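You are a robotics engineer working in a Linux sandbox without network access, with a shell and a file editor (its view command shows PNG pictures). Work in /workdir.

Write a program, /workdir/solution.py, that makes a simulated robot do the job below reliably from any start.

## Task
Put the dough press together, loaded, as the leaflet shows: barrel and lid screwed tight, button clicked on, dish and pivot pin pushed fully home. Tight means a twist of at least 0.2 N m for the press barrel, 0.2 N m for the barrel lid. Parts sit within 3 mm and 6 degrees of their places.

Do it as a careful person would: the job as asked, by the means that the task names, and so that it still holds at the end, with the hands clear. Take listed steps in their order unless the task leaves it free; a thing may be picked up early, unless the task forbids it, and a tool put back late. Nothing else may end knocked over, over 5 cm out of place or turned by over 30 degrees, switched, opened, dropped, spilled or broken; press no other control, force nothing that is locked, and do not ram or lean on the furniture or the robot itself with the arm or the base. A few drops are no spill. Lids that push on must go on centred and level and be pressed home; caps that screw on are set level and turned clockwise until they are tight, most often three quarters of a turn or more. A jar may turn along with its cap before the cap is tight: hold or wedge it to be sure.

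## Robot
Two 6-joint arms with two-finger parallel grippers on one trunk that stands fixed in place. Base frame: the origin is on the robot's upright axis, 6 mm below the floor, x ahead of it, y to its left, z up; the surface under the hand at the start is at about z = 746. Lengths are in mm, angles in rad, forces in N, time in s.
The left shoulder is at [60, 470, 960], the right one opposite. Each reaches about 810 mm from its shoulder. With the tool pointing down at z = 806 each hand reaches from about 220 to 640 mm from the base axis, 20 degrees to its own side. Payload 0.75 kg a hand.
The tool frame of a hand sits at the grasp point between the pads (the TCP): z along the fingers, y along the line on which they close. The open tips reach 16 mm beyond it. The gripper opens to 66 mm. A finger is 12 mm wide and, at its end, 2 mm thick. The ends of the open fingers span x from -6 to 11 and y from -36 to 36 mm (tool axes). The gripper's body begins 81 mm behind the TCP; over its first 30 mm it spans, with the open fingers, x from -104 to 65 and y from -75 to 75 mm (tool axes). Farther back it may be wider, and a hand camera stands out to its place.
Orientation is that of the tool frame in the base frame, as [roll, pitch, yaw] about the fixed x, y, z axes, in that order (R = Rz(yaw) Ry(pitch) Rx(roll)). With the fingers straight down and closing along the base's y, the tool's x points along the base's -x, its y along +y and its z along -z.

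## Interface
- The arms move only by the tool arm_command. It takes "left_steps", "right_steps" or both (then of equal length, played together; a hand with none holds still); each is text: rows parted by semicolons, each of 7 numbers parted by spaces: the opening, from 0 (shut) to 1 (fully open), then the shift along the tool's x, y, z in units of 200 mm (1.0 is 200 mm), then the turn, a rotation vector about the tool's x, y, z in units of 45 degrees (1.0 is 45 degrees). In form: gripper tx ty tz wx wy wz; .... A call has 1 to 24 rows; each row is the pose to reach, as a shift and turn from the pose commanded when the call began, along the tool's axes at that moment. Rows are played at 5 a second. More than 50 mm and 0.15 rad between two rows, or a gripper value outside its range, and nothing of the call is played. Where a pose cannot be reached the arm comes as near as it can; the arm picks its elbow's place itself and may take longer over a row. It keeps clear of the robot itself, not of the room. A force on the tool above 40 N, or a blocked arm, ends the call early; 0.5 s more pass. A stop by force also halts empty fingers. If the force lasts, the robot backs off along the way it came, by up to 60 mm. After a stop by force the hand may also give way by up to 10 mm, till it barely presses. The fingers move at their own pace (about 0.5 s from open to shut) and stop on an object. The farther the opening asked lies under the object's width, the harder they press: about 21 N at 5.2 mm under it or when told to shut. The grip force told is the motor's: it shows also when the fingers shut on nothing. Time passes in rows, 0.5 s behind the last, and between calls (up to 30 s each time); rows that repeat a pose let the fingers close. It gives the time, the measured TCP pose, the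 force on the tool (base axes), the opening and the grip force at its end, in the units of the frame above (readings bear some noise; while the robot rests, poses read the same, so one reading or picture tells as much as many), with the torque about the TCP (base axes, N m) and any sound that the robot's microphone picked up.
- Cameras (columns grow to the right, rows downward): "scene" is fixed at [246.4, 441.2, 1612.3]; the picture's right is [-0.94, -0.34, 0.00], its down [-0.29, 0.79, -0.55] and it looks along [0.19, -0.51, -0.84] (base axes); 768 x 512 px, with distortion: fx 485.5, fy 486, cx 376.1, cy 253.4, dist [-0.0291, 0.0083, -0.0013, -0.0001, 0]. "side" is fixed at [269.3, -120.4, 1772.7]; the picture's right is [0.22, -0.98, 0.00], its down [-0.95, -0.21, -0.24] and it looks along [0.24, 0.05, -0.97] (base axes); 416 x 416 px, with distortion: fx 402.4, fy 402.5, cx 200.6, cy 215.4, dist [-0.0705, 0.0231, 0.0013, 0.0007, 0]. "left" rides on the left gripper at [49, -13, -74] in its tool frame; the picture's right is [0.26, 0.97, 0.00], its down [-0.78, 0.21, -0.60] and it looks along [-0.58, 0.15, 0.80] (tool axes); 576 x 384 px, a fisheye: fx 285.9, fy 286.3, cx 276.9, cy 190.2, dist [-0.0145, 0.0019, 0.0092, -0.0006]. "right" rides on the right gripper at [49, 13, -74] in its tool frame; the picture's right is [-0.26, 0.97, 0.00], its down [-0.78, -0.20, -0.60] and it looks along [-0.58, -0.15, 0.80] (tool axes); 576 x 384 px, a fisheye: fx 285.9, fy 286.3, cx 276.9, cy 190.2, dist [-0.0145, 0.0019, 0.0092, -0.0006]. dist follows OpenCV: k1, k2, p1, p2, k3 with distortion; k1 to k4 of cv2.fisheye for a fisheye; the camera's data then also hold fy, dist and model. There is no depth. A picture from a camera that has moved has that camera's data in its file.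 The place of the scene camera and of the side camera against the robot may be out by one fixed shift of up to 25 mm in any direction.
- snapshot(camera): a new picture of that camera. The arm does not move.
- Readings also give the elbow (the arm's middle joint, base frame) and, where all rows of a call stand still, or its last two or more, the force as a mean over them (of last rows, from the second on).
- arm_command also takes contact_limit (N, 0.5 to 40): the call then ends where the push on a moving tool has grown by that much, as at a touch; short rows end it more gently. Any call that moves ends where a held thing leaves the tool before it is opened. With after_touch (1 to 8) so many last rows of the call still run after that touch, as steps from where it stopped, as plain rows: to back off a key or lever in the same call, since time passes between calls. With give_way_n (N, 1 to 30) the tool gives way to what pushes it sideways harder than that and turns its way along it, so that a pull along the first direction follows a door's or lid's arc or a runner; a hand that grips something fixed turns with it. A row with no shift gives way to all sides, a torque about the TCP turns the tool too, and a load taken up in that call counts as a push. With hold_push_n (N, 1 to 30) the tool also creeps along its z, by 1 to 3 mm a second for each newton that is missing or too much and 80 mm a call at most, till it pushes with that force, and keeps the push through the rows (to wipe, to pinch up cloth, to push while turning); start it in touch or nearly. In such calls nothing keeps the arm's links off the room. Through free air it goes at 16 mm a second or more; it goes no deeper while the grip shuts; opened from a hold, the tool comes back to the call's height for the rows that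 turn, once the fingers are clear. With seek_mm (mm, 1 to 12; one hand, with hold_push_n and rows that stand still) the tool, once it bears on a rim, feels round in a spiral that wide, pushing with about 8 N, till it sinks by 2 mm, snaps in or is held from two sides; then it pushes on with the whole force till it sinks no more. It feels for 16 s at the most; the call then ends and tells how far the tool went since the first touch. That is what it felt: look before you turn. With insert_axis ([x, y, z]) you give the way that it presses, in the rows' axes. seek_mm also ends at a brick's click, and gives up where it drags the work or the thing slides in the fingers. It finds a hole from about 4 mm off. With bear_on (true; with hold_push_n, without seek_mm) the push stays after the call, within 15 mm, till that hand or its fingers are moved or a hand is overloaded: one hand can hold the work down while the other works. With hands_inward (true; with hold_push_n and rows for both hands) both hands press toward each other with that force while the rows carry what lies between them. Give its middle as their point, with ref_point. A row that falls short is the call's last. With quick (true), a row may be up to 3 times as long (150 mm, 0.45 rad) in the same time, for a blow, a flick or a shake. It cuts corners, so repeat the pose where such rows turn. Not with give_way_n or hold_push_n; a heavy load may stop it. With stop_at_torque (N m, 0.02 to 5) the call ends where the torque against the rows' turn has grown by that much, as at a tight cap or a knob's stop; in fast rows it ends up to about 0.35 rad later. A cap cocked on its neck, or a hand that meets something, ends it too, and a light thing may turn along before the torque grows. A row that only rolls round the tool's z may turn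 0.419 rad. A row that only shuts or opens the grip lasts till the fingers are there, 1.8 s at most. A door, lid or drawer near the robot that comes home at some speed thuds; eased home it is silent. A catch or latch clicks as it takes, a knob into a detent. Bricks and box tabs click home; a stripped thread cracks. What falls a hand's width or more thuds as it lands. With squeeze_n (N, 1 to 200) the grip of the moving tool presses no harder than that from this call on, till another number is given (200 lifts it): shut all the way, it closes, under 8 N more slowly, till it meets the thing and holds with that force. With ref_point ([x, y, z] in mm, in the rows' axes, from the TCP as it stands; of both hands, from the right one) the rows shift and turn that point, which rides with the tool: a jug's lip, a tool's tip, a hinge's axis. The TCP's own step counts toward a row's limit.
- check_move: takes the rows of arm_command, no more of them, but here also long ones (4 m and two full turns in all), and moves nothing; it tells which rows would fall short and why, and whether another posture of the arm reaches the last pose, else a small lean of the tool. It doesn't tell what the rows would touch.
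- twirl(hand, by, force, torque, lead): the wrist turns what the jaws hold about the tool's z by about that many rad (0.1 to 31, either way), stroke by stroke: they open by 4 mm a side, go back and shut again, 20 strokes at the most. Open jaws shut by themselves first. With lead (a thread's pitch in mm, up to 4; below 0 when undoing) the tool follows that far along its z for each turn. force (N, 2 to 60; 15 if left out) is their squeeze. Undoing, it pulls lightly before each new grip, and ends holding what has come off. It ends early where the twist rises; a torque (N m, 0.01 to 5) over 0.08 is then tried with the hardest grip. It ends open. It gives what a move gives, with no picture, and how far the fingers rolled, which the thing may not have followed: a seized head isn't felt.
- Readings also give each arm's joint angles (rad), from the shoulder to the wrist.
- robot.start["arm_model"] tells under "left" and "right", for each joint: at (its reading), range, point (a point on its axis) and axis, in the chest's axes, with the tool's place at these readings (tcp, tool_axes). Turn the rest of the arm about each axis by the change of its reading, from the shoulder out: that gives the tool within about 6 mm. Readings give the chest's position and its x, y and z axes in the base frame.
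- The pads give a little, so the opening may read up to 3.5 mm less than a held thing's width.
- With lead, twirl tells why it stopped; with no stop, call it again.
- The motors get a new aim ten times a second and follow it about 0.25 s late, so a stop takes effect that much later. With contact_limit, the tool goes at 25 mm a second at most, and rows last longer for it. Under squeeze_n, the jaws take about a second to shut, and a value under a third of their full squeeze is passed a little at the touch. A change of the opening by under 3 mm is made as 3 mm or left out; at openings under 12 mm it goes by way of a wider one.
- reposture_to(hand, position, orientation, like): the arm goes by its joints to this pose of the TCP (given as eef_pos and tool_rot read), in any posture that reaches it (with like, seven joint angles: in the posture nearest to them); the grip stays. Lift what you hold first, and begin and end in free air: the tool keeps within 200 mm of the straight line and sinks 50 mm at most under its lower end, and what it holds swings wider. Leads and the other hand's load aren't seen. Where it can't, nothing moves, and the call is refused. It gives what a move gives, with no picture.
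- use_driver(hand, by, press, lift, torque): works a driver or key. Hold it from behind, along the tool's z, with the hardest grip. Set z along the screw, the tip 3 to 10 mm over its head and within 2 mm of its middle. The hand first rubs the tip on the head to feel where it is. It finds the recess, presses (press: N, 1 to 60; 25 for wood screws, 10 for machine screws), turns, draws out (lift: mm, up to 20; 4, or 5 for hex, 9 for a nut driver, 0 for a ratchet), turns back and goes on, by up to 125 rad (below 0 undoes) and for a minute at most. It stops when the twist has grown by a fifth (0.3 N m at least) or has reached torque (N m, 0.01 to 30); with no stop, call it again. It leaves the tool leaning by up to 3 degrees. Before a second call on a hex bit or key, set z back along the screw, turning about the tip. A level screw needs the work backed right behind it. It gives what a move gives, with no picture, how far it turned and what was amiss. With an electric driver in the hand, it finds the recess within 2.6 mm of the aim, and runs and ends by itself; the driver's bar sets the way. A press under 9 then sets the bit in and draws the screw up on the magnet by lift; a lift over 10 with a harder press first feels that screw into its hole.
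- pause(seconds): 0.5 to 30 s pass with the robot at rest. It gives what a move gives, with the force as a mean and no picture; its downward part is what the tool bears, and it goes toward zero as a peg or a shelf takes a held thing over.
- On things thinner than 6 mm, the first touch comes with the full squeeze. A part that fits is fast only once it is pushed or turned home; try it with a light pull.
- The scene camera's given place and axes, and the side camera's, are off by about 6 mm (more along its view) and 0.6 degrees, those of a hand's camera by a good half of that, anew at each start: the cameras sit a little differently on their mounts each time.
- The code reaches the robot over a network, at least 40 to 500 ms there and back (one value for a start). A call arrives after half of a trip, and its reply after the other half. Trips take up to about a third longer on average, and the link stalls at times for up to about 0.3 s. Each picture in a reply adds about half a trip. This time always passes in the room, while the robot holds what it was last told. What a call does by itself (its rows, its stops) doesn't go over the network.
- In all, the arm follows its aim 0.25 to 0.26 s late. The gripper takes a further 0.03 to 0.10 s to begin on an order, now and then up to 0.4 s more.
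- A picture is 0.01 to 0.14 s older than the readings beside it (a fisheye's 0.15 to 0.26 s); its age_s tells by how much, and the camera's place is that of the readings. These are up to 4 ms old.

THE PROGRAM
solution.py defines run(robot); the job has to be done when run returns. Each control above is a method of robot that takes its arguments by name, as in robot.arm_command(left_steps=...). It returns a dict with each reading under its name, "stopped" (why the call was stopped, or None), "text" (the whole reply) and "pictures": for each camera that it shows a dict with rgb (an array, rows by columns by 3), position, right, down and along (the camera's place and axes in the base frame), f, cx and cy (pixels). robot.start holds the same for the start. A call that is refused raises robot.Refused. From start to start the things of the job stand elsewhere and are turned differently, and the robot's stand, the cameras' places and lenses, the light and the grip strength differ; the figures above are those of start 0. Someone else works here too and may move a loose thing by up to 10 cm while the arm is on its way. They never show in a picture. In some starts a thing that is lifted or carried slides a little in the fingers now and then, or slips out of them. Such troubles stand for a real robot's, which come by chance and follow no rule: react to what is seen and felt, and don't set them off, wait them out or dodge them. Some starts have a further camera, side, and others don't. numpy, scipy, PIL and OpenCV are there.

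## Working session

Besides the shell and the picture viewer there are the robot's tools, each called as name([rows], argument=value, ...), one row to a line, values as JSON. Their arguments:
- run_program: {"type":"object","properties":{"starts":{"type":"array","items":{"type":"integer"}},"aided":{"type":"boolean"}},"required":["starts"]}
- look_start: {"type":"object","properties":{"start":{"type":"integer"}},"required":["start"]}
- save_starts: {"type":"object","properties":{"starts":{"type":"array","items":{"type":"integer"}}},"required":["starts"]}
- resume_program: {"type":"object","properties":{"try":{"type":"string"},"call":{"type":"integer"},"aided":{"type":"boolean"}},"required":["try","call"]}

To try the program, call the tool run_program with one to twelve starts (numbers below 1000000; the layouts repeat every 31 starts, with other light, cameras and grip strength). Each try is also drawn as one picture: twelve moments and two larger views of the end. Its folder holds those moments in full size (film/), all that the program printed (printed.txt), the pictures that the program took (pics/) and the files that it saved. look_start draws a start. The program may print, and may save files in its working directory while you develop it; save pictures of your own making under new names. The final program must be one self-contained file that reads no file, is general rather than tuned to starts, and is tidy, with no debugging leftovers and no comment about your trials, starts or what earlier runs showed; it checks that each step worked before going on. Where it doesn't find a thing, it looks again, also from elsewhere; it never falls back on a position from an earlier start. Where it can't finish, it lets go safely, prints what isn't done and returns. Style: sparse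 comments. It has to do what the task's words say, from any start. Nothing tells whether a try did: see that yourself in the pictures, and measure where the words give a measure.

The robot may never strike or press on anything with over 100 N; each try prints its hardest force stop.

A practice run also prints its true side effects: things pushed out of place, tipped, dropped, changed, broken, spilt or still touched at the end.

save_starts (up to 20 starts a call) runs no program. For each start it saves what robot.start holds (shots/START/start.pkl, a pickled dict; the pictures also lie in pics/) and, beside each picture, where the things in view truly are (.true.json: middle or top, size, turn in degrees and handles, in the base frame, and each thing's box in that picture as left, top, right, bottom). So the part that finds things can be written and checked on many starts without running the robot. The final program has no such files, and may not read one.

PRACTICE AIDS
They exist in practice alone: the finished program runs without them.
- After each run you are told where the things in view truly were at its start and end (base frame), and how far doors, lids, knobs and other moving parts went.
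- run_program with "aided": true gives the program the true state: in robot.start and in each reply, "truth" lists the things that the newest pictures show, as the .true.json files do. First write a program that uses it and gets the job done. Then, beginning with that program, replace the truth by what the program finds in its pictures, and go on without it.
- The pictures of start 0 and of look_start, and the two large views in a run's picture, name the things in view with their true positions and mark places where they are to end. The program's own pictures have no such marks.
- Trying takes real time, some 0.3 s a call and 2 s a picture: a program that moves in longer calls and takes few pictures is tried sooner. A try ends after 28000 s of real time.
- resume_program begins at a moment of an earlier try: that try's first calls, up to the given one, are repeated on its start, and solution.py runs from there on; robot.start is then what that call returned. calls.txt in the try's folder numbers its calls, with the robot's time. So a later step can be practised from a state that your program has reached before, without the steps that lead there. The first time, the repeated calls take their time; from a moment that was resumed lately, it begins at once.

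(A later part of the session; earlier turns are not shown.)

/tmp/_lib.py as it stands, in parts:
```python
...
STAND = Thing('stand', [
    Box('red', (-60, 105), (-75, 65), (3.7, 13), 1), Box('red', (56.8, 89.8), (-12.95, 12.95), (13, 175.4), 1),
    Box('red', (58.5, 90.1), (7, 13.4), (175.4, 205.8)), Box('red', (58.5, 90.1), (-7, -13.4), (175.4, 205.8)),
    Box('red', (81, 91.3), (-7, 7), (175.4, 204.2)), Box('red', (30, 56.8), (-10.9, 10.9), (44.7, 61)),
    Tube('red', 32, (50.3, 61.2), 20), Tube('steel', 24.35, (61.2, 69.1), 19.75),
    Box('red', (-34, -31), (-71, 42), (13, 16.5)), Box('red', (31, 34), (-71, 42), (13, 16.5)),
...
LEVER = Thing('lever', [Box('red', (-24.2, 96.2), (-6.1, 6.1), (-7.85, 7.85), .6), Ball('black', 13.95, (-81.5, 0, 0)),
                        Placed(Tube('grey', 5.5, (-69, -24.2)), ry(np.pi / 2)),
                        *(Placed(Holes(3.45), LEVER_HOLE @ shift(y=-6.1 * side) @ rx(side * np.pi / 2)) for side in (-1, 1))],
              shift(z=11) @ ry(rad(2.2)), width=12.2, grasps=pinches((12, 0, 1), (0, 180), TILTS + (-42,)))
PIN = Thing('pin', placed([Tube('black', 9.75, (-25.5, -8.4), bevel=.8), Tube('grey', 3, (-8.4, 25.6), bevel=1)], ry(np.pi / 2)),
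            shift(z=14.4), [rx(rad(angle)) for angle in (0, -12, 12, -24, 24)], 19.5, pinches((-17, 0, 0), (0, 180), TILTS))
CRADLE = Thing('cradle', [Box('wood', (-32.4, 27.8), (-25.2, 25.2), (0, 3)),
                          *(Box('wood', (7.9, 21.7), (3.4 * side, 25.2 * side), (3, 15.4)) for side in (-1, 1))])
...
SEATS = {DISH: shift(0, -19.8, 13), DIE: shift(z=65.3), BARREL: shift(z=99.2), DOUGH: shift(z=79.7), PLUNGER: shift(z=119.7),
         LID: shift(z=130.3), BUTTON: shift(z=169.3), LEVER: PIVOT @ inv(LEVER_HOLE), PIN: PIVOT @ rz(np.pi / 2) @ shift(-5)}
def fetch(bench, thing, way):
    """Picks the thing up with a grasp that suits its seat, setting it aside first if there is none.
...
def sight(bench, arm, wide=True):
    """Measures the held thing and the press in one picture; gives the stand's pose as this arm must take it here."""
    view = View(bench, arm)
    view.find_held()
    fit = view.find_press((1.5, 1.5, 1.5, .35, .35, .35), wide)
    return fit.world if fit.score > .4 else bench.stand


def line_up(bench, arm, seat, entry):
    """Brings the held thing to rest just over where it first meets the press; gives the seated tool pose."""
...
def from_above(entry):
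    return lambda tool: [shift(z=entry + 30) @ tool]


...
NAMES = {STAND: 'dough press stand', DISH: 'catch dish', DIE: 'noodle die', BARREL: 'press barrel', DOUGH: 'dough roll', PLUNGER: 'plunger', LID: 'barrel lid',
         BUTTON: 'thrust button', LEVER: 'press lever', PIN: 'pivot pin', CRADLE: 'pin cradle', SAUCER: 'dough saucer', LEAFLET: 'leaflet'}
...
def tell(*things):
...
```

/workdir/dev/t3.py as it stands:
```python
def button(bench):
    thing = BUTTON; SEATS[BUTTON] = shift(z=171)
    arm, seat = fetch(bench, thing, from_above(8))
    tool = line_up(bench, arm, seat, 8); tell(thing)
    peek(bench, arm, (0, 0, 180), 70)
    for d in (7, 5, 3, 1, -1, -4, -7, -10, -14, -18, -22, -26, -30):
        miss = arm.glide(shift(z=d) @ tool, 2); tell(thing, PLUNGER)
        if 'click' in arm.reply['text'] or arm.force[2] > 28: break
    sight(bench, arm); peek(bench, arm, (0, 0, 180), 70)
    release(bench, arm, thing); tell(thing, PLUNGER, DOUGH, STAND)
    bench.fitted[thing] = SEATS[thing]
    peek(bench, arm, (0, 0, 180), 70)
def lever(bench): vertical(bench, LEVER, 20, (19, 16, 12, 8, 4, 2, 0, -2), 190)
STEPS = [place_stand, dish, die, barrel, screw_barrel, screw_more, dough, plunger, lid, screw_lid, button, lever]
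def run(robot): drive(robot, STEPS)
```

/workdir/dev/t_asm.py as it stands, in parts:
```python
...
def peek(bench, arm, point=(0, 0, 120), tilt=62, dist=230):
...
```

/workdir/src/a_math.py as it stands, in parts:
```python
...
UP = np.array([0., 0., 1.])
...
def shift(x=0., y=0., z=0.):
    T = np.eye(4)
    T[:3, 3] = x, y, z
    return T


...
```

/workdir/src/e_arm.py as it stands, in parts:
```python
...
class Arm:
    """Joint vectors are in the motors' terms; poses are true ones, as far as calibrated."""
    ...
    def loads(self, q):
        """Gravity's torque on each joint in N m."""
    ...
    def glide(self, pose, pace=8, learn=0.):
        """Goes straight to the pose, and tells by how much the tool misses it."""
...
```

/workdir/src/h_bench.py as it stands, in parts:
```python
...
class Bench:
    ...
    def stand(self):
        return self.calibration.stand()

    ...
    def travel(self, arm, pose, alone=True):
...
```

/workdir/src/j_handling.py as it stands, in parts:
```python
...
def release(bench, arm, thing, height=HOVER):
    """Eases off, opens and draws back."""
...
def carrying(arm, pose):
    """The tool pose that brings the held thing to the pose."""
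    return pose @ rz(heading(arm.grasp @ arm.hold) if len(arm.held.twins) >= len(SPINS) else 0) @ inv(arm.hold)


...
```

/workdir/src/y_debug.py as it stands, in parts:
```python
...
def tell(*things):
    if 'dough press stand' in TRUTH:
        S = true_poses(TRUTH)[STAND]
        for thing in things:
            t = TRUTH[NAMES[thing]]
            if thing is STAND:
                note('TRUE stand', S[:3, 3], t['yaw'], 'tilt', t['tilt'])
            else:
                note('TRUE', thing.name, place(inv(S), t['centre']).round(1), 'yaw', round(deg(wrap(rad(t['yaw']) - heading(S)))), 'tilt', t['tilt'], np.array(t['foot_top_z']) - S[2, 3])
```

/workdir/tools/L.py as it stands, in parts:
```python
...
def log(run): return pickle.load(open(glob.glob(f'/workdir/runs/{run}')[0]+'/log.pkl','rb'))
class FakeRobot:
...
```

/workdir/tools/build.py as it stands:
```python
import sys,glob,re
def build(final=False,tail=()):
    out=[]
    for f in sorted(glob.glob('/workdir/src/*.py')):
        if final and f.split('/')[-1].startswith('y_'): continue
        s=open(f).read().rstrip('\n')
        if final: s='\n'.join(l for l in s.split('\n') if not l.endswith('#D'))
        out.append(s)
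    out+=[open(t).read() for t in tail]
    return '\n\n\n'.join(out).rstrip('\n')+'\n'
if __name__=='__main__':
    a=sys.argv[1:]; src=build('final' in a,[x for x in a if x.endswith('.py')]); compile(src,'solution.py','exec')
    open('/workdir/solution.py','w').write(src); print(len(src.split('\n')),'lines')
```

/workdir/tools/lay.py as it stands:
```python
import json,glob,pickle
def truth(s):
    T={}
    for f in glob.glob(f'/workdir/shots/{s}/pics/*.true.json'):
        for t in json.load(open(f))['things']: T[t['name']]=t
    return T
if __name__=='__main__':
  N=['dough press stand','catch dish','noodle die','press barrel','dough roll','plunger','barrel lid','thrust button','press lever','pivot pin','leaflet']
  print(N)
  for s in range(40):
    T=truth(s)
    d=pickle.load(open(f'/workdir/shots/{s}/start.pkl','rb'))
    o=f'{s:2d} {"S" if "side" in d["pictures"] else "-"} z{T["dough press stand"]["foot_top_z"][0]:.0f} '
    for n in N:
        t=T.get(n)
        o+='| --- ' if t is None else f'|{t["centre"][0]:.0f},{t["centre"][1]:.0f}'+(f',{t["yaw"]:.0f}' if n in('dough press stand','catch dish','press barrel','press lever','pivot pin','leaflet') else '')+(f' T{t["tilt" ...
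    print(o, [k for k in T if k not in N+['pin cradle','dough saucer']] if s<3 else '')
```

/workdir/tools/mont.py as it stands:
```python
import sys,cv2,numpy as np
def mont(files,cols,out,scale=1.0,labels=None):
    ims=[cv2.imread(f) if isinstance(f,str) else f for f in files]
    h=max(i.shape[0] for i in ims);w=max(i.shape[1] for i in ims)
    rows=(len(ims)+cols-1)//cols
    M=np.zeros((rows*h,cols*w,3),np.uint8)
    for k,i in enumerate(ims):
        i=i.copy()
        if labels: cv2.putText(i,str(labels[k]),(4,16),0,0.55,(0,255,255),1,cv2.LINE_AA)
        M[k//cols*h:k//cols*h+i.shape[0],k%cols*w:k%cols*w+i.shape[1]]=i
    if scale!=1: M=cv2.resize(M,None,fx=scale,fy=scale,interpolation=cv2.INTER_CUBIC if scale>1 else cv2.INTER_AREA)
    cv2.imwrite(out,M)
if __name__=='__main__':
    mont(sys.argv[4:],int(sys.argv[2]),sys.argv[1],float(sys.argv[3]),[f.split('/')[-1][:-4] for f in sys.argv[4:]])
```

```bash
cd /workdir && cat runs/020_start9/out.txt | grep -vE "travel"  | sed 's/  */ /g' | cut -c1-160
```

```text
0 RESUME screw_lid 908.90 908.90 2.97
496 ===== button
496 FETCH button left tilt -12.00 cost 0.15
500 fit ['button'] score 0.98 n 54 moved [ 0.94 -6.6 -0.49] [ 0.02 -0.09 0. ]
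501 glide left [440.99 177.75 806.02] miss [0.89 0.59 0.44] [-0.13 0.01 0.17] F [-5. 3.7 2.1] [0.05 0.15 0. ] w 45.50 
502 glide left [440.99 177.75 777.02] miss [ 0.18 -0.39 -0.09] [0.11 0.08 0.2 ] F [ 2.4 -0.8 3.3] [0.13 0.18 0.05] w 45.50 
503 glide left [440.99 177.75 769.02] miss [ 0.09 -0.52 0.63] [-0.01 -0.22 -0.55] F [ 1.7 -1.8 2.6] [0.18 0.16 0.02] w 45.50 
504 grip left 0 27.00 28.10 
505 glide left [440.99 177.75 814.02] miss [-0.41 -0.23 -2.79] [0.1 0.21 0.03] F [-0.7 0.8 -4.6] [-0.17 -0.12 0. ] w 27.00 
506 held button score 0.86 n 58 moved [ 0.54 -0.02 1.08] [-0.11 -0.74 0.02]
508 glide left [403.04 35.37 961.55] miss [-0.59 0.89 1.86] [-0.16 -0.17 -0.17] F [ 1.2 -2.1 4.1] [0.16 0.15 0. ] w 27.00 
509 held button score 0.86 n 58 moved [ 0.01 -0.01 0.05] [ 0.03 -0.24 -0.01]
509 fit ['stand'] score 0.75 n 245 moved [-1.53 1.49 0.34] [ 0.21 0.06 -0.48]
510 glide left [401.72 36.11 956.92] miss [ 0.02 0.04 -2.41] [ 0.19 -0.01 -0.45] F [-2.9 2.5 1.2] [-0.01 -0.02 0. ] w 27.00 
511 held button score 0.85 n 57 moved [-0.02 0.01 0.04] [ 0. -0.06 -0. ]
511 fit ['stand'] score 0.72 n 243 moved [-1.09 1.69 0.22] [ 0.19 -0.06 -0.32]
512 glide left [401.75 36.38 951.84] miss [-0.31 -1.02 1.47] [0.02 0.03 0.03] F [ 6.7 -8.2 1.1] [ 0.02 0.05 -0.01] w 27.00 
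513 glide left [401.75 36.38 949.84] miss [-0.98 -0.41 0.37] [ 0.05 -0.04 -0.33] F [ 8.5 -11.3 1.8] [0.17 0.15 0.04] w 27.00 
513 TRUE button [ 0.7 -0.7 189. ] yaw -46 tilt 1 [180. 198.]
516 glide left [401.75 36.38 946.84] miss [-0.16 1.06 -0.9 ] [ 0.03 0.15 -0.07] F [ 1.1 -0.5 2.5] [ 0.1 0.01 -0.01] w 27.00 
516 TRUE button [ 0.4 1.5 185. ] yaw -45 tilt 1 [177. 194.]
516 TRUE plunger [ -0.2 -0.3 148. ] yaw 29 tilt 0 [120. 177.]
517 glide left [401.75 36.38 944.84] miss [ 0.61 0.8 -0.61] [-0.04 0.1 -0.02] F [ 0.8 -1.2 4.2] [ 0.22 0.08 -0.02] w 27.00 
517 TRUE button [ 0.4 1.5 183. ] yaw -45 tilt 1 [174. 192.]
517 TRUE plunger [ -0.2 -0.3 148. ] yaw 29 tilt 0 [120. 177.]
518 glide left [401.75 36.38 942.84] miss [ 0.12 0.5 -0.1 ] [-0.09 0.2 0.09] F [ 1.2 -2.8 4.9] [0.2 0.11 0. ] w 27.00 
518 TRUE button [ 0.1 0.6 182. ] yaw -45 tilt 1 [173. 191.]
518 TRUE plunger [ 0.1 0.6 148. ] yaw 29 tilt 0 [119. 177.]
519 glide left [401.75 36.38 940.84] miss [ 0.44 0.51 -0.2 ] [-0.09 0.2 0.1 ] F [ 1.7 -1.3 3.8] [ 0.17 0.14 -0.01] w 27.00 
519 TRUE button [ 1.4 1.2 180. ] yaw -45 tilt 1 [171. 188.]
519 TRUE plunger [ 0.1 0.6 148. ] yaw 29 tilt 1 [119. 177.]
520 glide left [401.75 36.38 938.84] miss [0.55 0.22 0.2 ] [-0.14 0.16 0.12] F [ 0.9 -1.6 4.1] [0.16 0.18 0.01] w 27.00 
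520 TRUE button [ 1.4 1.2 178. ] yaw -45 tilt 1 [169. 187.]
520 TRUE plunger [ 0.1 0.6 148. ] yaw 29 tilt 1 [119. 177.]
521 glide left [401.75 36.38 935.84] miss [0.57 0.03 1.71] [-0.24 0.1 0.08] F [ 1.5 -3. 8.6] [0.21 0.17 0.01] w 27.00 
521 TRUE button [ 1.4 1.2 177. ] yaw -45 tilt 1 [168. 185.]
521 TRUE plunger [ 0.1 0.6 147. ] yaw 29 tilt 2 [117. 176.]
522 glide left [401.75 36.38 932.84] miss [0.7 0.24 2.51] [-0.24 0.09 0.04] F [ 1.7 -3. 10. ] [ 0.23 0.16 -0.04] w 27.00 
522 TRUE button [ 1.4 1.2 175. ] yaw -45 tilt 1 [166. 183.]
522 TRUE plunger [ 0.1 0.6 145. ] yaw 29 tilt 1 [116. 174.]
523 glide left [401.75 36.38 929.84] miss [0.81 0.25 4.62] [-0.33 0.04 0.17] F [-1. 0.6 10.4] [0.21 0.2 0.03] w 27.00 
523 TRUE button [ 1.4 1.2 174. ] yaw -45 tilt 1 [165. 182.]
523 TRUE plunger [ 0.1 0.6 144. ] yaw 30 tilt 1 [115. 173.]
524 glide left [401.75 36.38 925.84] miss [0.73 0.16 7.63] [-0.42 -0.02 0.19] F [-1.9 0.6 14.4] [0.28 0.26 0. ] w 27.00 
524 TRUE button [ 1.4 1.2 173. ] yaw -45 tilt 2 [164. 181.]
524 TRUE plunger [ 0.1 0.6 143. ] yaw 30 tilt 1 [114. 172.]
525 glide left [401.75 36.38 921.84] miss [ 1.16 -0.62 11.27] [-0.76 -0.23 0.39] F [-1.5 2.9 19. ] [0.24 0.3 0.09] w 27.00 heard: snap
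525 TRUE button [ 1. 0.3 173. ] yaw -46 tilt 2 [164. 182.]
525 TRUE plunger [ 0.1 0.6 144. ] yaw 29 tilt 1 [115. 174.]
526 glide left [401.75 36.38 917.84] miss [ 1.91 -1.78 13.73] [-1.24 -0.54 0.43] F [-0.3 -0.9 18.5] [ 0.2 0.13 -0.01] w 26.60 
526 TRUE button [ 1. 0.3 175. ] yaw -50 tilt 2 [166. 184.]
526 TRUE plunger [ 0.1 0.6 146. ] yaw 28 tilt 1 [117. 175.]
527 glide left [401.75 36.38 913.84] miss [ 1.83 -1.65 17.95] [-1.51 -0.85 0.49] F [-0.7 -0.4 20.8] [0.24 0.23 0. ] w 26.60 
527 TRUE button [ 1. 0.3 175. ] yaw -50 tilt 1 [167. 184.]
527 TRUE plunger [ 0.1 0.6 146. ] yaw 28 tilt 1 [117. 176.]
528 glide left [401.75 36.38 909.84] miss [ 1.73 -1.67 21.94] [-1.66 -1.02 0.34] F [-2.2 1.4 24.4] [0.24 0.23 0.05] w 26.60 
528 TRUE button [ 1. 0.3 175. ] yaw -50 tilt 1 [167. 184.]
528 TRUE plunger [ 0.1 0.6 147. ] yaw 28 tilt 1 [117. 176.]
529 held button score 0.82 n 62 moved [ 1.58 -0.19 -5.43] [-0.11 2.23 0.02]
529 fit ['stand'] score 0.69 n 207 moved [-1.38 2.21 0.77] [ 0.48 0.1 -0.36]
532 grip left 45.70 45.50 0.00 
533 glide left [403.53 34.57 976.72] miss [-1.13 1.19 -0.4 ] [ 0.28 0.3 -0.01] F [-0.6 0. -4.4] [-0.14 -0.09 0. ] w 45.50 
533 TRUE button [ 0.1 0.6 177. ] yaw -50 tilt 0 [169. 185.]
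533 TRUE plunger [ 0.1 0.6 148. ] yaw 28 tilt 0 [120. 177.]
533 TRUE dough [ 1. 0.3 100. ] yaw -58 tilt 0 [ 80. 120.]
533 TRUE stand [400.4 44.9 748. ] -71.00 tilt 0
535 CHECKPOINT button 967.90
535 ===== lever
535 FETCH lever right tilt 30.00 cost 2.58
539 fit ['lever'] score 0.90 n 158 moved [ -2.93 -11.41 -3.74] [-0.24 0.13 -0.4 ]
540 glide right [ 581.47 -157.47 800.19] miss [ -5.75 1.15 -14.27] [0.21 1.01 0.3 ] F [11.6 5.4 -4.1] [-0.02 0.11 0.08] w 30.40 
541 glide right [ 581.47 -157.47 771.19] miss [ -4.24 1.76 -10.64] [0.22 0.78 0.33] F [-6.4 -2.1 2.8] [-0.07 0.16 0.08] w 30.40 
542 glide right [ 581.47 -157.47 763.19] miss [ 0.48 2.06 -0.54] [ 0.7 -0.05 -0.13] F [ 3.2 1.7 -1.7] [-0.06 0.13 0.11] w 30.40 
543 grip right 0 11.50 27.70 
544 glide right [ 581.47 -157.47 808.19] miss [ -3.18 -1.22 -13.59] [0.21 1.07 0.04] F [11.4 5.7 -7.3] [ 0.03 -0.13 -0.07] w 11.50 
545 held lever score 0.79 n 210 moved [-0.96 -0.16 -1.77] [ 0.49 -0.84 0.47]
547 glide right [403.14 33.85 980.97] miss [ 1.62 -1.43 -8.17] [ 0.01 1.06 -0.53] F [13.6 14.4 0.9] [-0.15 0.11 0.06] w 11.50 
548 held lever score 0.68 n 187 moved [ 0.01 0.01 -0.23] [0.03 0.2 0.06]
548 fit ['stand'] score 0.95 n 98 moved [-1.43 0.32 -0.71] [-0.13 0.16 -0.35]
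549 glide right [402.2 34.72 975.08] miss [-0.77 -0.89 -4.31] [-0.14 1.08 -0.33] F [-0.4 -1.2 -4.9] [0.09 0.02 0. ] w 11.50 
550 held lever score 0.86 n 155 moved [-0.02 -0.11 0.6 ] [-0.34 -0.56 -0.22]
550 fit ['stand'] score 0.96 n 99 moved [-0.87 0.65 -0.62] [-0.11 0.02 -0.41]
551 glide right [402.55 34.69 970.62] miss [-1.78 0.89 -1.02] [-0.08 0.7 0.12] F [ 9.9 10.2 -0.4] [-0.16 0.03 0.03] w 11.50 
552 glide right [402.55 34.69 968.62] miss [ 2.5 -1.32 -1.85] [ 0.23 0.58 -0.22] F [9.8 9.5 0.4] [-0.13 0.03 0.07] w 11.50 
552 TRUE lever [-14.1 2.3 214. ] yaw -1 tilt 0 [200. 228.]
555 glide right [402.55 34.69 965.62] miss [-0.97 1.58 -0.49] [ 0.4 0.38 -0.17] F [ 4.5 5.6 -3. ] [ 0.13 -0.07 -0.04] w 11.50 
555 TRUE lever [-17.9 0.5 213. ] yaw -1 tilt 1 [196. 229.]
556 glide right [402.55 34.69 962.62] miss [-1.12 1.34 1.19] [0.37 0.26 0.11] F [ 8.8 8.5 -0.3] [-0.04 0.04 0.09] w 11.50 
556 TRUE lever [-18.3 -0.5 211. ] yaw 0 tilt 1 [194. 227.]
557 glide right [402.55 34.69 958.62] miss [-1.29 1.41 0.09] [ 0.4 0.53 -0.02] F [10.6 10.8 0.9] [-0.18 0.04 0.12] w 11.50 
557 TRUE lever [-18.3 -0.5 206. ] yaw 0 tilt 1 [190. 222.]
558 glide right [402.55 34.69 954.62] miss [-1.89 0.76 -3.92] [0.16 0.61 0.2 ] F [ 7.6 9. -1.4] [-0.14 0.04 0.16] w 11.50 
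558 TRUE lever [-17.6 -1.8 198. ] yaw 0 tilt 2 [181. 215.]
559 glide right [402.55 34.69 950.62] miss [-1.8 1.27 -3.02] [ 0.28 0.65 -0. ] F [12. 12.3 -0.3] [-0.2 0.09 0.1 ] w 11.50 
559 TRUE lever [-18.6 -1.4 195. ] yaw 0 tilt 2 [178. 211.]
560 glide right [402.55 34.69 948.62] miss [-1.9 1.17 -1.01] [ 0.28 0.65 -0. ] F [ 7.3 7.3 -1.8] [-0.16 0.03 0.07] w 11.50 
560 TRUE lever [-18.6 -1.4 195. ] yaw 0 tilt 2 [178. 211.]
561 glide right [402.55 34.69 946.62] miss [-1.95 2.03 -0.13] [0.56 0.6 0.06] F [10.5 11.8 0.1] [-0.16 0.07 0.06] w 11.50 
561 TRUE lever [-18.6 -1.4 193. ] yaw 0 tilt 1 [177. 210.]
562 glide right [402.55 34.69 944.62] miss [-1.46 2.1 1.46] [0.53 0.5 0.09] F [10.2 11.6 -1. ] [-0.17 0.08 0.06] w 11.50 
562 TRUE lever [-19.2 -0.2 193. ] yaw 0 tilt 1 [177. 210.]
563 held lever score 0.73 n 133 moved [-0.1 -0.05 0.65] [-0.11 -1.14 -0.33]
563 fit ['stand'] score 0.93 n 106 moved [-0.94 0.44 -0. ] [-0.01 0.11 -0.39]
566 grip right 30.20 30.40 0.10 
567 glide right [399.81 38.76 991.38] miss [-2.53 1.63 -2.16] [ 0.25 0.72 -0.02] F [-10.8 -12.4 -4.2] [ 0.16 -0.05 -0.04] w 30.40 
567 TRUE lever [-20.8 -1.7 193. ] yaw 1 tilt 1 [178. 208.]
567 TRUE stand [400.4 44.9 748. ] -71.00 tilt 0
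569 CHECKPOINT lever 1019.90
```

```bash
cd /workdir
cat >> dev/t3.py <<'EOF'


def lever(bench):
    thing = LEVER
    arm, seat = fetch(bench, thing, from_above(20))
    tool = line_up(bench, arm, shift(-2) @ seat, 21); tell(thing)
    X = bench.stand[:3, 0]
    for x, d in ((0, 18), (0, 12), (0, 6), (2, 3), (5, 2), (7, 0), (6, -2), (3, -3)):
        miss = arm.glide(shift(*X * x + UP * d) @ tool, 2); tell(thing)
    release(bench, arm, thing); tell(thing, STAND)
    bench.fitted[thing] = SEATS[thing]
    peek(bench, arm, (60, 0, 190), 70)


def pin(bench):
    Y = bench.stand[:3, 1]
    arm, seat = fetch(bench, PIN, lambda tool: [shift(*UP * up - 50 * Y) @ tool for up in (0, 30)])
    tell(PIN, CRADLE)
    bench.travel(arm, carrying(arm, bench.stand @ shift(0, -55, 20) @ seat))
    arm.glide(carrying(arm, bench.stand @ shift(0, -50, 4) @ seat), 4, .6)
    for y, z in ((-44, 1), (-39, 0), (-36, 0)):
        S = sight(bench, arm)
        arm.glide(carrying(arm, S @ shift(0, y, z) @ seat), 2, .6); tell(PIN)
    peek(bench, arm, (72, -20, 190), 60)
    for y in (-33, -30, -27, -24, -20, -16, -12, -9, -6, -4, -2, 0, 2, 4, 6, 8, 10, 12):
        miss = arm.glide(carrying(arm, S @ shift(0, y, 0) @ seat), 2); tell(PIN, LEVER, STAND)
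        if miss @ Y < -10: break
    sight(bench, arm); peek(bench, arm, (72, -20, 190), 60)
    release(bench, arm, PIN); tell(PIN, LEVER, STAND)
    peek(bench, arm, (72, -20, 190), 60)
STEPS[-1:] = [lever, pin]
EOF
python3 tools/build.py dev/t_asm.py dev/t1.py dev/t2.py dev/t3.py
```

```text
1696 lines
```

resume_program(try="019_start9", call=496, aided=true)

```text
start 9: the program ran to its end; ended at 967 s after 37 calls; force stops 0; side effects: none; picture: runs/021_start9/film.png
truly, at the start (base frame, mm): dough press stand middle [381.0, 22.0, 851.0], turned 172.0 degrees; catch dish middle [409.0, 331.0, 757.0], turned -169.0 degrees; noodle die middle [599.0, 169.0, 755.0], turned 66.0 degrees; dough roll middle [591.0, 318.0, 773.0], turned -84.0 degrees; plunger middle [356.0, 188.0, 777.0], turned -16.0 degrees; press lever middle [595.0, -128.0, 759.0], turned -120.0 degrees; pivot pin middle [478.0, -204.0, 762.0], turned -111.0 degrees; press barrel middle [633.0, 43.0, 777.0], turned 106.0 degrees; barrel lid middle [328.0, -188.0, 758.0], turned -174.0 degrees; thrust button middle [439.0, 185.0, 756.0], turned -92.0 degrees; pin cradle middle [475.0, -204.0, 756.0], turned -110.0 degrees
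truly, at the end (base frame, mm): dough press stand middle [403.0, 22.0, 851.0], turned -71.0 degrees; catch dish middle [380.0, 38.0, 772.0], turned -71.0 degrees; plunger middle [401.0, 45.0, 896.0], turned -43.0 degrees; press lever middle [595.0, -128.0, 759.0], turned -120.0 degrees; pivot pin middle [478.0, -204.0, 762.0], turned -112.0 degrees; press barrel middle [400.0, 45.0, 848.0], turned 61.0 degrees; barrel lid middle [400.0, 45.0, 890.0], turned 173.0 degrees; thrust button middle [401.0, 45.0, 925.0], turned -121.0 degrees; pin cradle middle [475.0, -204.0, 756.0], turned -110.0 degrees; dough saucer middle [591.0, 318.0, 755.0], turned -84.0 degrees; blue tiffin tin middle [604.0, -413.0, 769.0], turned 1.0 degrees; leaflet middle [818.0, 154.0, 881.0], turned -92.0 degrees
FAILED button KeyError('dough roll')
```

```bash
cd /workdir && grep heard runs/021_start9/out.txt; sed -n '/= lever/,$p' runs/021_start9/out.txt | grep -vE "travel" | uniq -f1 | sed 's/  */ /g' | cut -c1-160 | awk '!/TRUE (stand|lever)/ || !s[$2 $3 $4 $5 $6 $7 $8]++'
```

```text
525 glide left [401.28  36.72 922.32] miss [ 1.04 -0.95 10.84] [-0.54 -0.17  0.1 ] F [-1.9  2.6 17.5] [0.14 0.15 0.01] w 27.00 heard: snap
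```

```bash
cd /workdir && sed -i 's/        for thing in things:$/        for thing in [t for t in things if NAMES[t] in TRUTH]:/' src/y_debug.py && python3 tools/build.py dev/t_asm.py dev/t1.py dev/t2.py dev/t3.py
```

```text
1696 lines
```

resume_program(try="019_start9", call=496, aided=true)

```text
start 9: the program ran to its end; ended at 1091 s after 114 calls; force stops 0; side effects: none; picture: runs/022_start9/film.png
truly, at the start (base frame, mm): dough press stand middle [381.0, 22.0, 851.0], turned 172.0 degrees; catch dish middle [409.0, 331.0, 757.0], turned -169.0 degrees; noodle die middle [599.0, 169.0, 755.0], turned 66.0 degrees; dough roll middle [591.0, 318.0, 773.0], turned -84.0 degrees; plunger middle [356.0, 188.0, 777.0], turned -16.0 degrees; press lever middle [595.0, -128.0, 759.0], turned -120.0 degrees; pivot pin middle [478.0, -204.0, 762.0], turned -111.0 degrees; press barrel middle [633.0, 43.0, 777.0], turned 106.0 degrees; barrel lid middle [328.0, -188.0, 758.0], turned -174.0 degrees; thrust button middle [439.0, 185.0, 756.0], turned -92.0 degrees; pin cradle middle [475.0, -204.0, 756.0], turned -110.0 degrees
truly, at the end (base frame, mm): dough press stand middle [426.0, 20.0, 851.0], turned -57.0 degrees; catch dish middle [400.0, 30.0, 772.0], turned -57.0 degrees; plunger middle [418.0, 42.0, 895.0], turned -30.0 degrees; press lever middle [407.0, 59.0, 940.0], turned -56.0 degrees; pivot pin middle [333.0, -198.0, 758.0], turned 79.0 degrees; press barrel middle [418.0, 42.0, 848.0], turned 76.0 degrees; barrel lid middle [418.0, 42.0, 890.0], turned -172.0 degrees; thrust button middle [418.0, 42.0, 924.0], turned -108.0 degrees; pin cradle middle [479.0, -203.0, 756.0], turned -116.0 degrees
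```

```bash
cd /workdir; grep heard runs/022_start9/out.txt; sed -n '/= lever/,$p' runs/022_start9/out.txt | grep -vE "travel" | uniq -f1 | sed 's/  */ /g' | cut -c1-160 | awk '!/TRUE (stand|lever)/ || !s[$2 $3 $4 $5 $6 $7 $8]++' | tail -n +14
```

```text
526 glide left [402.09  35.82 917.45] miss [ 0.74 -1.14 14.56] [-0.73 -0.66 -0.46] F [-1.7  0.9 16.5] [0.24 0.11 0.06] w 27.00 heard: snap
607 grip right 37.50 37.30 0.00 heard: thud
550 held lever score 0.82 n 151 moved [-0.04 -0.11 0.68] [-0.34 -0.67 -0.24]
550 fit ['stand'] score 0.94 n 98 moved [-0.84 0.25 -0.2 ] [-0.08 0.06 -0.44]
551 glide right [402.46 35.13 969.71] miss [ 2.02 -1.38 -4.55] [-0.02 0.71 -0.25] F [ 4.1 6.5 -3.3] [-0.02 -0.04 -0.09] w 11.50 
552 glide right [402.46 35.13 967.71] miss [-0.55 0.23 -2.9 ] [-0.03 0.72 -0.02] F [ 6. 5.8 -2.5] [-0.03 -0.01 0. ] w 11.50 
552 TRUE lever [-18.3 -0.5 215. ] yaw 0 tilt 1 [199. 230.]
553 glide right [402.46 35.13 962.71] miss [-0.98 1.44 -5.2 ] [-0.08 0.59 -0.05] F [13.6 14.4 0.7] [-0.15 0.08 0.15] w 11.50 
553 TRUE lever [-19.2 -0.2 207. ] yaw 0 tilt 1 [192. 223.]
554 glide right [402.46 35.13 956.71] miss [-1.38 2.24 -3.29] [0.01 0.54 0.05] F [12.9 13.7 0.4] [-0.2 0.08 0.09] w 11.50 
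554 TRUE lever [-20.5 -0.8 203. ] yaw 0 tilt 1 [188. 218.]
555 glide right [402.46 35.13 950.71] miss [-1.94 2.34 -2.25] [0.06 0.46 0.04] F [12.9 13.9 0.2] [-0.17 0.05 0.14] w 11.50 
555 TRUE lever [-20.5 -0.8 198. ] yaw 0 tilt 1 [183. 213.]
556 glide right [403.1 33.23 947.71] miss [ 0.01 1.33 -1.63] [ 0.17 0.56 -0.18] F [11.9 12.8 0.8] [-0.15 0.08 0.05] w 11.50 
556 TRUE lever [-17. 0.1 196. ] yaw 0 tilt 1 [181. 211.]
557 glide right [404.06 30.39 946.71] miss [-0.67 2.41 -0.23] [ 0.42 0.41 -0.13] F [11.7 14. 1.6] [-0.18 0.09 0.11] w 11.50 
557 TRUE lever [-16. -0.2 196. ] yaw 0 tilt 1 [181. 212.]
558 glide right [404.7 28.5 944.71] miss [-2.32 3.54 1.18] [0.66 0.32 0.07] F [11.6 15.1 1. ] [-0.2 0.07 0.1 ] w 11.50 
558 TRUE lever [-15.1 -0.5 196. ] yaw 0 tilt 1 [180. 212.]
559 glide right [404.38 29.44 942.71] miss [-2.15 4.25 2.14] [ 1. 0.08 -0.01] F [-2. -3. 4.4] [-0.13 -0.1 -0.03] w 11.50 
559 TRUE lever [-16. -0.2 195. ] yaw 0 tilt 1 [179. 211.]
560 glide right [403.42 32.29 941.71] miss [-0.9 2.56 2.82] [0.82 0.36 0.01] F [-6.1 -8.5 2. ] [-0.1 0.15 0.14] w 11.50 
560 TRUE lever [-17.9 0.5 195. ] yaw 0 tilt 1 [180. 210.]
562 grip right 30.20 30.40 0.10 
563 glide right [402.28 37.63 990.9 ] miss [-1.79 3.13 -0.58] [0.26 0.48 0.02] F [-11.5 -12.3 -4.5] [ 0.14 -0.04 -0.1 ] w 30.40 
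563 TRUE lever [-20.1 0.2 192. ] yaw 0 tilt 1 [177. 208.]
563 TRUE stand [400.4 44.9 748. ] -71.00 tilt 0
566 CHECKPOINT lever 1021.80
566 ===== pin
566 FETCH pin right tilt -12.00 cost 0.56
569 fit ['pin'] score 0.67 n 183 moved [ -4.39 -10.57 -3.39] [-0.12 0.12 0.66]
570 glide right [ 458.82 -209.09 807.52] miss [-0.54 4.03 -3.72] [0.38 0.36 0.23] F [ 7.3 6. -4.2] [-0.11 0.15 -0.09] w 37.10 
571 glide right [ 458.82 -209.09 778.52] miss [-2.81 2.8 -3.98] [0.35 0.74 0.29] F [1.6 1.2 3. ] [-0.08 0.16 -0.03] w 37.10 
572 glide right [ 458.82 -209.09 770.52] miss [-2.44 2.4 -3.67] [ 0.27 0.55 -0.12] F [1.7 1.8 4.2] [-0.11 0.15 -0.04] w 37.10 
573 grip right 0 18.20 28.40 
574 glide right [ 458.82 -209.09 815.52] miss [-2.16 0.83 -5.68] [ 0.3 0.64 -0.41] F [ 0.4 0.8 -4.6] [ 0.08 -0.15 0.02] w 18.20 
575 held pin score 0.89 n 71 moved [-6.66 0.1 -3.64] [-0.04 1.7 -0.19]
575 TRUE pin [262.5 -5.2 58. ] yaw -39 tilt 90 [46. 69.]
575 TRUE cradle [260. -6.4 8. ] yaw -45 tilt 0 [ 0. 16.]
577 glide right [352.54 -56.37 949.82] miss [ 0.87 -0.73 -0.73] [ 0.58 1. -0.8 ] F [-0.1 0.1 2.7] [-0.06 0.11 -0.09] w 18.20 
578 held pin score 0.85 n 64 moved [-0.14 -0. 0.17] [ 0.04 -0.3 0.16]
578 fit ['stand'] score 0.80 n 377 moved [-1.22 0.54 -0.29] [ 0.08 0.01 -0.29]
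579 glide right [356.47 -53.99 946.54] miss [-2.78 2.39 -0.4 ] [ 0.59 0.71 -0.22] F [-2.9 -6.7 -1.1] [-0.03 0.09 -0.02] w 18.20 
579 TRUE pin [ 69.2 -50.7 194. ] yaw 0 tilt 88 [182. 206.]
580 held pin score 0.88 n 66 moved [-0.02 -0.04 0.06] [-0.09 -0.69 -0.3 ]
580 fit ['stand'] score 0.78 n 377 moved [-1.38 0.83 -0.5 ] [ 0.1 -0.04 -0.18]
581 glide right [361.12 -52.19 945.31] miss [-0.71 0.75 -2.13] [ 0.6 0.75 -0.28] F [-5.5 -8.5 -2.1] [ 0.19 0. -0.01] w 18.20 
581 TRUE pin [ 70.5 -43.7 191. ] yaw 0 tilt 89 [179. 203.]
582 held pin score 0.84 n 63 moved [ 0.02 0.03 -0.05] [0.07 0.41 0.23]
582 fit ['stand'] score 0.78 n 361 moved [-1.13 0.78 -0.56] [ 0.14 -0.03 -0.16]
583 glide right [364.25 -51.5 945.16] miss [-2.88 2.15 -1.29] [ 0.34 0.99 -0.29] F [-4.4 -7.7 -2.1] [ 0.11 0.03 -0.02] w 18.20 
583 TRUE pin [ 68.9 -42.1 191. ] yaw 0 tilt 89 [179. 203.]
586 glide right [367.1 -50.55 945.16] miss [-2.96 0.23 -2.59] [ 0.22 1.11 -0.21] F [-6.3 -8.1 -2. ] [ 0.14 -0.01 -0.02] w 18.20 
586 TRUE pin [ 70.5 -40.6 191. ] yaw 0 tilt 89 [179. 203.]
587 glide right [369.94 -49.6 945.17] miss [-5.03 0.88 -2.2 ] [ 0.08 1.24 -0.24] F [ -9.4 -12.6 -1.7] [ 0.1 -0.16 -0.01] w 18.40 
587 TRUE pin [ 69.9 -39.3 191. ] yaw 0 tilt 89 [178. 203.]
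588 glide right [372.79 -48.65 945.17] miss [-8.07 1.29 -3.4 ] [-0.08 1.72 -0.39] F [-13.7 -14.5 -1.3] [ 0.08 -0.08 -0.08] w 18.40 
588 TRUE pin [ 69. -39. 190.] yaw -2 tilt 88 [177. 203.]
589 glide right [375.63 -47.7 945.18] miss [-9.32 1.61 -3.33] [-0.12 1.84 -0.29] F [-13.1 -14.3 -1.3] [ 0.07 -0.16 -0.12] w 18.40 
589 TRUE pin [ 67.4 -39.4 190. ] yaw -3 tilt 88 [177. 203.]
589 TRUE lever [-20. 0.9 192. ] yaw -1 tilt 1 [176. 208.]
589 TRUE stand [401. 44.85 748. ] -70.00 tilt 0
590 glide right [379.42 -46.43 945.18] miss [-9.15 2.09 -3.58] [-0.13 1.86 -0.31] F [-14.5 -14. -1.6] [ 0.08 -0.13 -0.12] w 18.40 
590 TRUE pin [ 64.7 -39.3 190. ] yaw -5 tilt 87 [177. 203.]
590 TRUE lever [-19.3 1.1 192. ] yaw -1 tilt 1 [176. 208.]
590 TRUE stand [403.21 44.73 748. ] -68.00 tilt 0
591 glide right [383.22 -45.16 945.19] miss [-9.67 1.97 -3.82] [-0.13 1.87 -0.32] F [-14.3 -14. -2.1] [ 0.1 -0.15 -0.08] w 18.40 
591 TRUE pin [ 62.3 -39.3 190. ] yaw -6 tilt 86 [177. 204.]
591 TRUE lever [-20.8 0.4 192. ] yaw 0 tilt 1 [176. 208.]
591 TRUE stand [405.81 43.67 748. ] -67.00 tilt 0
592 glide right [387.01 -43.89 945.19] miss [-9.81 1.85 -4.28] [-0.14 1.9 -0.1 ] F [-14.1 -14.6 -2.2] [ 0.11 -0.11 -0.09] w 18.40 
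592 TRUE pin [ 60.6 -39.3 190. ] yaw -8 tilt 85 [176. 204.]
592 TRUE lever [-20.6 -0.4 192. ] yaw -1 tilt 1 [176. 208.]
592 TRUE stand [408.02 43.51 748. ] -65.00 tilt 0
593 glide right [389.86 -42.94 945.2 ] miss [-9.58 2.15 -4.71] [-0.14 1.91 -0.23] F [-12.4 -10.8 -0.4] [-0.02 0.06 -0.16] w 18.40 
593 TRUE pin [ 58. -38.8 190. ] yaw -11 tilt 84 [176. 204.]
593 TRUE lever [-19.5 0.7 192. ] yaw -1 tilt 1 [176. 208.]
593 TRUE stand [409.24 43.32 748. ] -63.00 tilt 0
594 glide right [392.7 -41.98 945.2 ] miss [-9.85 1.67 -4.54] [-0.11 1.82 -0.12] F [-14.7 -14.3 -2.8] [ 0.15 -0.11 -0.15] w 18.40 
594 TRUE pin [ 57.4 -39.4 190. ] yaw -12 tilt 84 [176. 205.]
594 TRUE lever [-19.9 0.5 192. ] yaw -1 tilt 1 [176. 208.]
594 TRUE stand [410.85 43.21 748. ] -62.00 tilt 0
595 glide right [394.6 -41.35 945.2 ] miss [-9.86 1.72 -4.46] [-0.12 1.7 -0.14] F [-13.8 -15.4 -2. ] [ 0.14 -0.08 -0.1 ] w 18.40 
595 TRUE pin [ 55.6 -38.2 190. ] yaw -13 tilt 84 [176. 205.]
595 TRUE lever [-20.6 1.8 192. ] yaw -1 tilt 1 [176. 208.]
595 TRUE stand [411.46 42.1 748. ] -61.00 tilt 0
596 glide right [396.49 -40.72 945.2 ] miss [-9.96 1.86 -4.67] [-0.12 1.7 -0.26] F [-15.1 -14.7 -3. ] [ 0.12 -0.1 -0.1 ] w 18.40 
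596 TRUE pin [ 54.1 -38.3 191. ] yaw -14 tilt 83 [176. 205.]
596 TRUE lever [-20.1 1.1 192. ] yaw -1 tilt 1 [176. 208.]
596 TRUE stand [413.08 41.99 748. ] -60.00 tilt 0
597 glide right [398.39 -40.08 945.21] miss [-9.58 1.99 -4.99] [-0.18 1.69 -0.17] F [-14.7 -15.4 -2.5] [ 0.12 -0.14 -0.09] w 18.40 
597 TRUE pin [ 53.5 -38.8 190. ] yaw -15 tilt 82 [175. 206.]
597 TRUE lever [-21.1 0.2 192. ] yaw -1 tilt 1 [176. 208.]
597 TRUE stand [414.7 41.86 748. ] -59.00 tilt 0
598 glide right [400.29 -39.45 945.21] miss [-10.58 1.74 -5.11] [-0.18 1.7 -0.18] F [-14.3 -15. -3.3] [ 0.15 -0.14 -0.11] w 18.40 
598 TRUE pin [ 52.7 -38.3 190. ] yaw -15 tilt 82 [175. 206.]
598 TRUE stand [415.7 41.86 748. ] -59.00 tilt 0
599 glide right [402.18 -38.81 945.21] miss [-10.4 1.98 -5.44] [-0.13 1.72 -0.23] F [-15.5 -15. -3.5] [ 0.11 -0.14 -0.11] w 18.40 
599 TRUE pin [ 51.8 -37.4 190. ] yaw -16 tilt 81 [175. 206.]
599 TRUE lever [-20.1 0.4 192. ] yaw -1 tilt 1 [176. 208.]
599 TRUE stand [416.32 41.73 748. ] -58.00 tilt 0
600 glide right [404.08 -38.18 945.22] miss [-10.8 2.22 -5.25] [-0.22 1.82 -0.15] F [-15.1 -14.2 -2.6] [ 0. -0.06 -0.1 ] w 18.40 
600 TRUE pin [ 50.3 -37.4 191. ] yaw -17 tilt 81 [175. 206.]
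600 TRUE lever [-20. 1.1 192. ] yaw -1 tilt 1 [176. 208.]
600 TRUE stand [416.94 41.59 748. ] -57.00 tilt 0
601 glide right [405.98 -37.54 945.22] miss [-9.11 3.17 -3.64] [-0.02 1.41 0.5 ] F [-9.3 -7.7 -3.2] [-0.16 0.11 0.06] w 18.20 
601 TRUE pin [ 49.8 -34.6 192. ] yaw -16 tilt 80 [176. 208.]
601 TRUE lever [-20.6 0.3 192. ] yaw 0 tilt 1 [176. 208.]
601 TRUE stand [417.94 41.59 748. ] -57.00 tilt 0
602 glide right [407.87 -36.91 945.22] miss [-8.32 3.92 -2.83] [0.32 1.11 0.56] F [-7. -6.2 -1.6] [-0.04 -0.02 0.09] w 18.20 
602 TRUE pin [ 49.7 -31. 193. ] yaw -16 tilt 80 [177. 210.]
603 glide right [409.77 -36.27 945.22] miss [-9.51 3.88 -3.04] [0.32 1.12 0.56] F [-10.3 -9.7 -2.8] [ 0.12 -0.16 0.13] w 18.20 
603 TRUE pin [ 50.3 -30.2 193. ] yaw -16 tilt 80 [177. 210.]
604 held pin score 0.83 n 63 moved [ 0.4 -0.1 0.37] [ 0.14 -6.92 0.76]
604 fit ['stand'] score 0.18 n 78 moved [ 0.21 3.98 -0.63] [-0.3 0. 0.1]
607 grip right 37.50 37.30 0.00 heard: thud
608 glide right [399.03 -32.57 985.52] miss [-0.79 -0.85 -1.6 ] [ 0.41 0.88 -0.48] F [-0.5 0.1 -4.5] [ 0.11 -0.14 -0.01] w 37.30 
608 TRUE pin [ 154.7 -201.7 10. ] yaw 136 tilt 90 [-2. 22.]
610 CHECKPOINT pin 1090.60
```

```bash
cd /workdir
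cat > /tmp/l.py <<'EOF'
import sys; sys.path.insert(0,'/workdir/tools')
from L import *
import matplotlib
EOF
python3 /tmp/l.py 2>&1 | tail -1
cat > /tmp/l.py <<'EOF'
import sys; sys.path.insert(0,'/workdir/tools')
from L import *
print(sorted({(t['name'],t['tilt']) for n in range(40) for t in truth(n).values() if t['name'] in NAMES.values()}))
A={s:Arm(FakeRobot(9),s) for s in ('left','right')}
M=[l for l in log('012_start10') if l[0]=='move']
for l in M[78:125]:
    _,s,b,o,q,r=l
    if s!='left': continue
    print(len(o),'dq',(1000*(q-b))[[0,1,2,4]].round(1),'lag',(1000*(o[-1]-q)).round(1),'g',A[s].loads(q)[1:3].round(1),r['t'])
EOF
python3 /tmp/l.py
```

```text
ModuleNotFoundError: No module named 'matplotlib'
[('barrel lid', 0), ('catch dish', 0), ('dough press stand', 0), ('dough roll', 0), ('dough saucer', 0), ('leaflet', 0), ('noodle die', 0), ('pin cradle', 0), ('pivot pin', 90), ('plunger', 0), ('press barrel', 90), ('press lever', 2), ('thrust button', 0)]
2 dq [ 0.7  0.5 -1.3 -0.1] lag [16.8 -3.9 -9.7  7.  -5.1 10.5] g [10.3  4.1] 187.3
1 dq [ 1.2  1.  -1.4  0.5] lag [ -0.1 -19.5  -2.9   3.3  -1.6  -1.1] g [10.3  4.1] 193.4
3 dq [-2.5 -0.7 -0.1 -5.9] lag [  2.4 -18.8  -2.8   4.3   4.4   0.8] g [10.3  4.1] 195.7
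6 dq [ -0.1 -81.2 -14.5  94.3] lag [  2.4 -49.7  -9.8   1.7  -0.    2.7] g [10.1  4.3] 197.6
1 dq [0. 0. 0. 0.] lag [  2.4 -49.7  -9.8   1.7  -0.    2.7] g [10.1  4.3] 198.4
14 dq [ 404.8 -125.5  308.4  117.6] lag [  5.1 -40.5  -1.9  -3.9   4.3   5.7] g [9.  3.8] 206.8
4 dq [  0.1  17.3   0.9 -14.2] lag [  6.3   2.  -13.   -4.8   2.5   6.9] g [9.  3.7] 208.6
5 dq [  6.4  67.6   1.5 -59.2] lag [ 2.  -2.3 -2.8 -1.1 -1.8  1.4] g [9.2 3.5] 210.3
3 dq [ -0.3  17.6   0.6 -18.5] lag [-3.8 -3.3 -3.2  2.3 -2.5 -2.2] g [9.2 3.5] 211.5
5 dq [-0.2  0.2 -0.3  0.2] lag [-3.7 -3.5 -2.8  2.3 -2.6 -2.1] g [9.2 3.5] 213.4
6 dq [ -0.3 -93.1 -11.   92.4] lag [ -3.6 -43.4 -11.5   2.9   9.    0.4] g [9.  3.8] 215.2
23 dq [-163.7   22.7 -235.7 -242.3] lag [ -3.6  -1.2 -15.7  -1.    1.7  -4.6] g [9.8 4.4] 221.0
4 dq [ -1.6  25.8  11.8 -33.6] lag [-2.3 -4.6 -2.  -5.2 -2.9  2.3] g [9.8 4.3] 222.5
4 dq [ 6.5  6.8  2.8 -4.3] lag [ 3.3 -9.9  6.2 -6.2 -9.4  4.6] g [9.8 4.3] 224.4
3 dq [  2.5   4.9   6.6 -12. ] lag [  1.1 -10.7   8.   -3.3 -12.9   0.2] g [9.8 4.3] 226.1
2 dq [ -3.7   1.   11.3 -15.8] lag [ -1.1 -10.6   1.6  -4.3  -5.7   5. ] g [9.8 4.3] 227.1
2 dq [ 2.4  1.6 -1.4 -4.4] lag [  1.4  -8.4 -10.4  -2.1  -5.5   2.9] g [9.8 4.3] 233.8
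2 dq [ 0.4  0.   4.1 -8.6] lag [ 1.  -5.3  0.5 -0.8 -1.5 -2.2] g [9.8 4.3] 234.8
2 dq [-0.4 -0.6  1.  -1.5] lag [ 1.4 -1.6  1.  -2.5 -4.6  0.9] g [9.8 4.3] 235.9
1 dq [ 1.2  0.1  2.8 -1.3] lag [  0.1 -18.1  -2.1   3.6  -4.4  -7.1] g [9.8 4.3] 237.4
3 dq [-0.3 -0.8  1.5 -1.8] lag [  0.4 -17.3  -3.6   2.5  -2.6  -8.2] g [9.8 4.3] 239.3
6 dq [ -0.2 -69.5 -37.1  99.4] lag [  1.9 -43.4 -20.3   3.9  11.2  -0.5] g [9.7 4.4] 241.1
1 dq [0. 0. 0. 0.] lag [  1.9 -43.4 -20.3   3.9  11.2  -0.5] g [9.7 4.4] 242.2
24 dq [ 356.  -92.  422. -518.] lag [ 3.3 -0.5 -2.5 -6.8 -7.4  1.3] g [8.7 3.9] 253.2
2 dq [  0.8  15.6   2.7 -23.7] lag [ 2.5  0.6 -5.2  4.  -0.4 -6.8] g [8.7 3.9] 254.3
4 dq [  0.2  23.8 -13.8   4.7] lag [  2.7  -1.5 -13.1  -8.3   2.8   6.1] g [8.8 3.9] 256.1
5 dq [  0.8  69.6   5.9 -47.6] lag [ 2.2 -3.7  0.   0.7 -5.3 -1.4] g [8.9 3.6] 257.7
4 dq [ 2.1 20.   0.2 -8.4] lag [-0.1 -5.2 -1.1  0.1 -7.4 -1.7] g [9.  3.6] 259.2
5 dq [-1.1  0.1 -0.1 -5.9] lag [ 1.  -5.3 -1.   2.1 -1.5 -1.4] g [9.  3.6] 261.1
6 dq [ -0.9 -89.1  -1.9  68.9] lag [ -2.2 -54.8 -20.    0.3   8.2  -4. ] g [8.8 3.8] 262.9
23 dq [-115.4  319.8 -720.2 1044.7] lag [ -1.9 -17.   -5.8 -14.1  -7.    1.9] g [10.7  4.3] 268.6
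4 dq [  0.   12.9  24.3 -28.1] lag [ -1.9  -9.2  -1.3 -17.7   0.3   3.7] g [10.7  4.3] 270.1
3 dq [  1.5  11.6 -10.2  14.8] lag [  2.4 -11.1 -13.9  -7.2   5.7   1.4] g [10.8  4.3] 271.8
3 dq [ 0.3  9.1 -5.1 -3.2] lag [  1.9 -13.4  -8.  -15.6  -5.5   5.9] g [10.8  4.3] 273.5
2 dq [-0.5  0.7  8.9 -9.1] lag [  2.1 -12.9  -1.  -13.8  -1.    0.2] g [10.8  4.3] 274.6
3 dq [-0.2  3.2  1.6 -2.4] lag [  2.4 -11.1  -1.9 -13.5  -1.   -1.9] g [10.8  4.3] 281.4
3 dq [ 0.4  4.3  1.2 -4. ] lag [  2.  -10.6  -1.8 -13.2  -0.6  -2.9] g [10.8  4.2] 282.6
3 dq [-0.2  4.5  1.4 -3.5] lag [  2.3 -10.3  -2.1 -13.2  -0.6  -2.8] g [10.8  4.2] 283.9
3 dq [ 0.2  6.4 -0.9 -1.9] lag [  2.1 -11.8  -0.1 -13.8  -2.1  -2.1] g [10.8  4.2] 285.2
3 dq [ 0.9 -0.6  3.1 -2.3] lag [  1.2  -6.3  -2.3 -11.5  -3.3   1.1] g [10.8  4.2] 286.4
3 dq [ 0.9  2.7 -2.6  2.1] lag [ 0.3 -3.9  1.1 -8.6 -8.8  8. ] g [10.8  4.2] 287.7
1 dq [ 0.9 -0.2  7.8 -6. ] lag [  0.4 -21.3 -10.3 -10.4   5.6   1. ] g [10.8  4.2] 289.3
```

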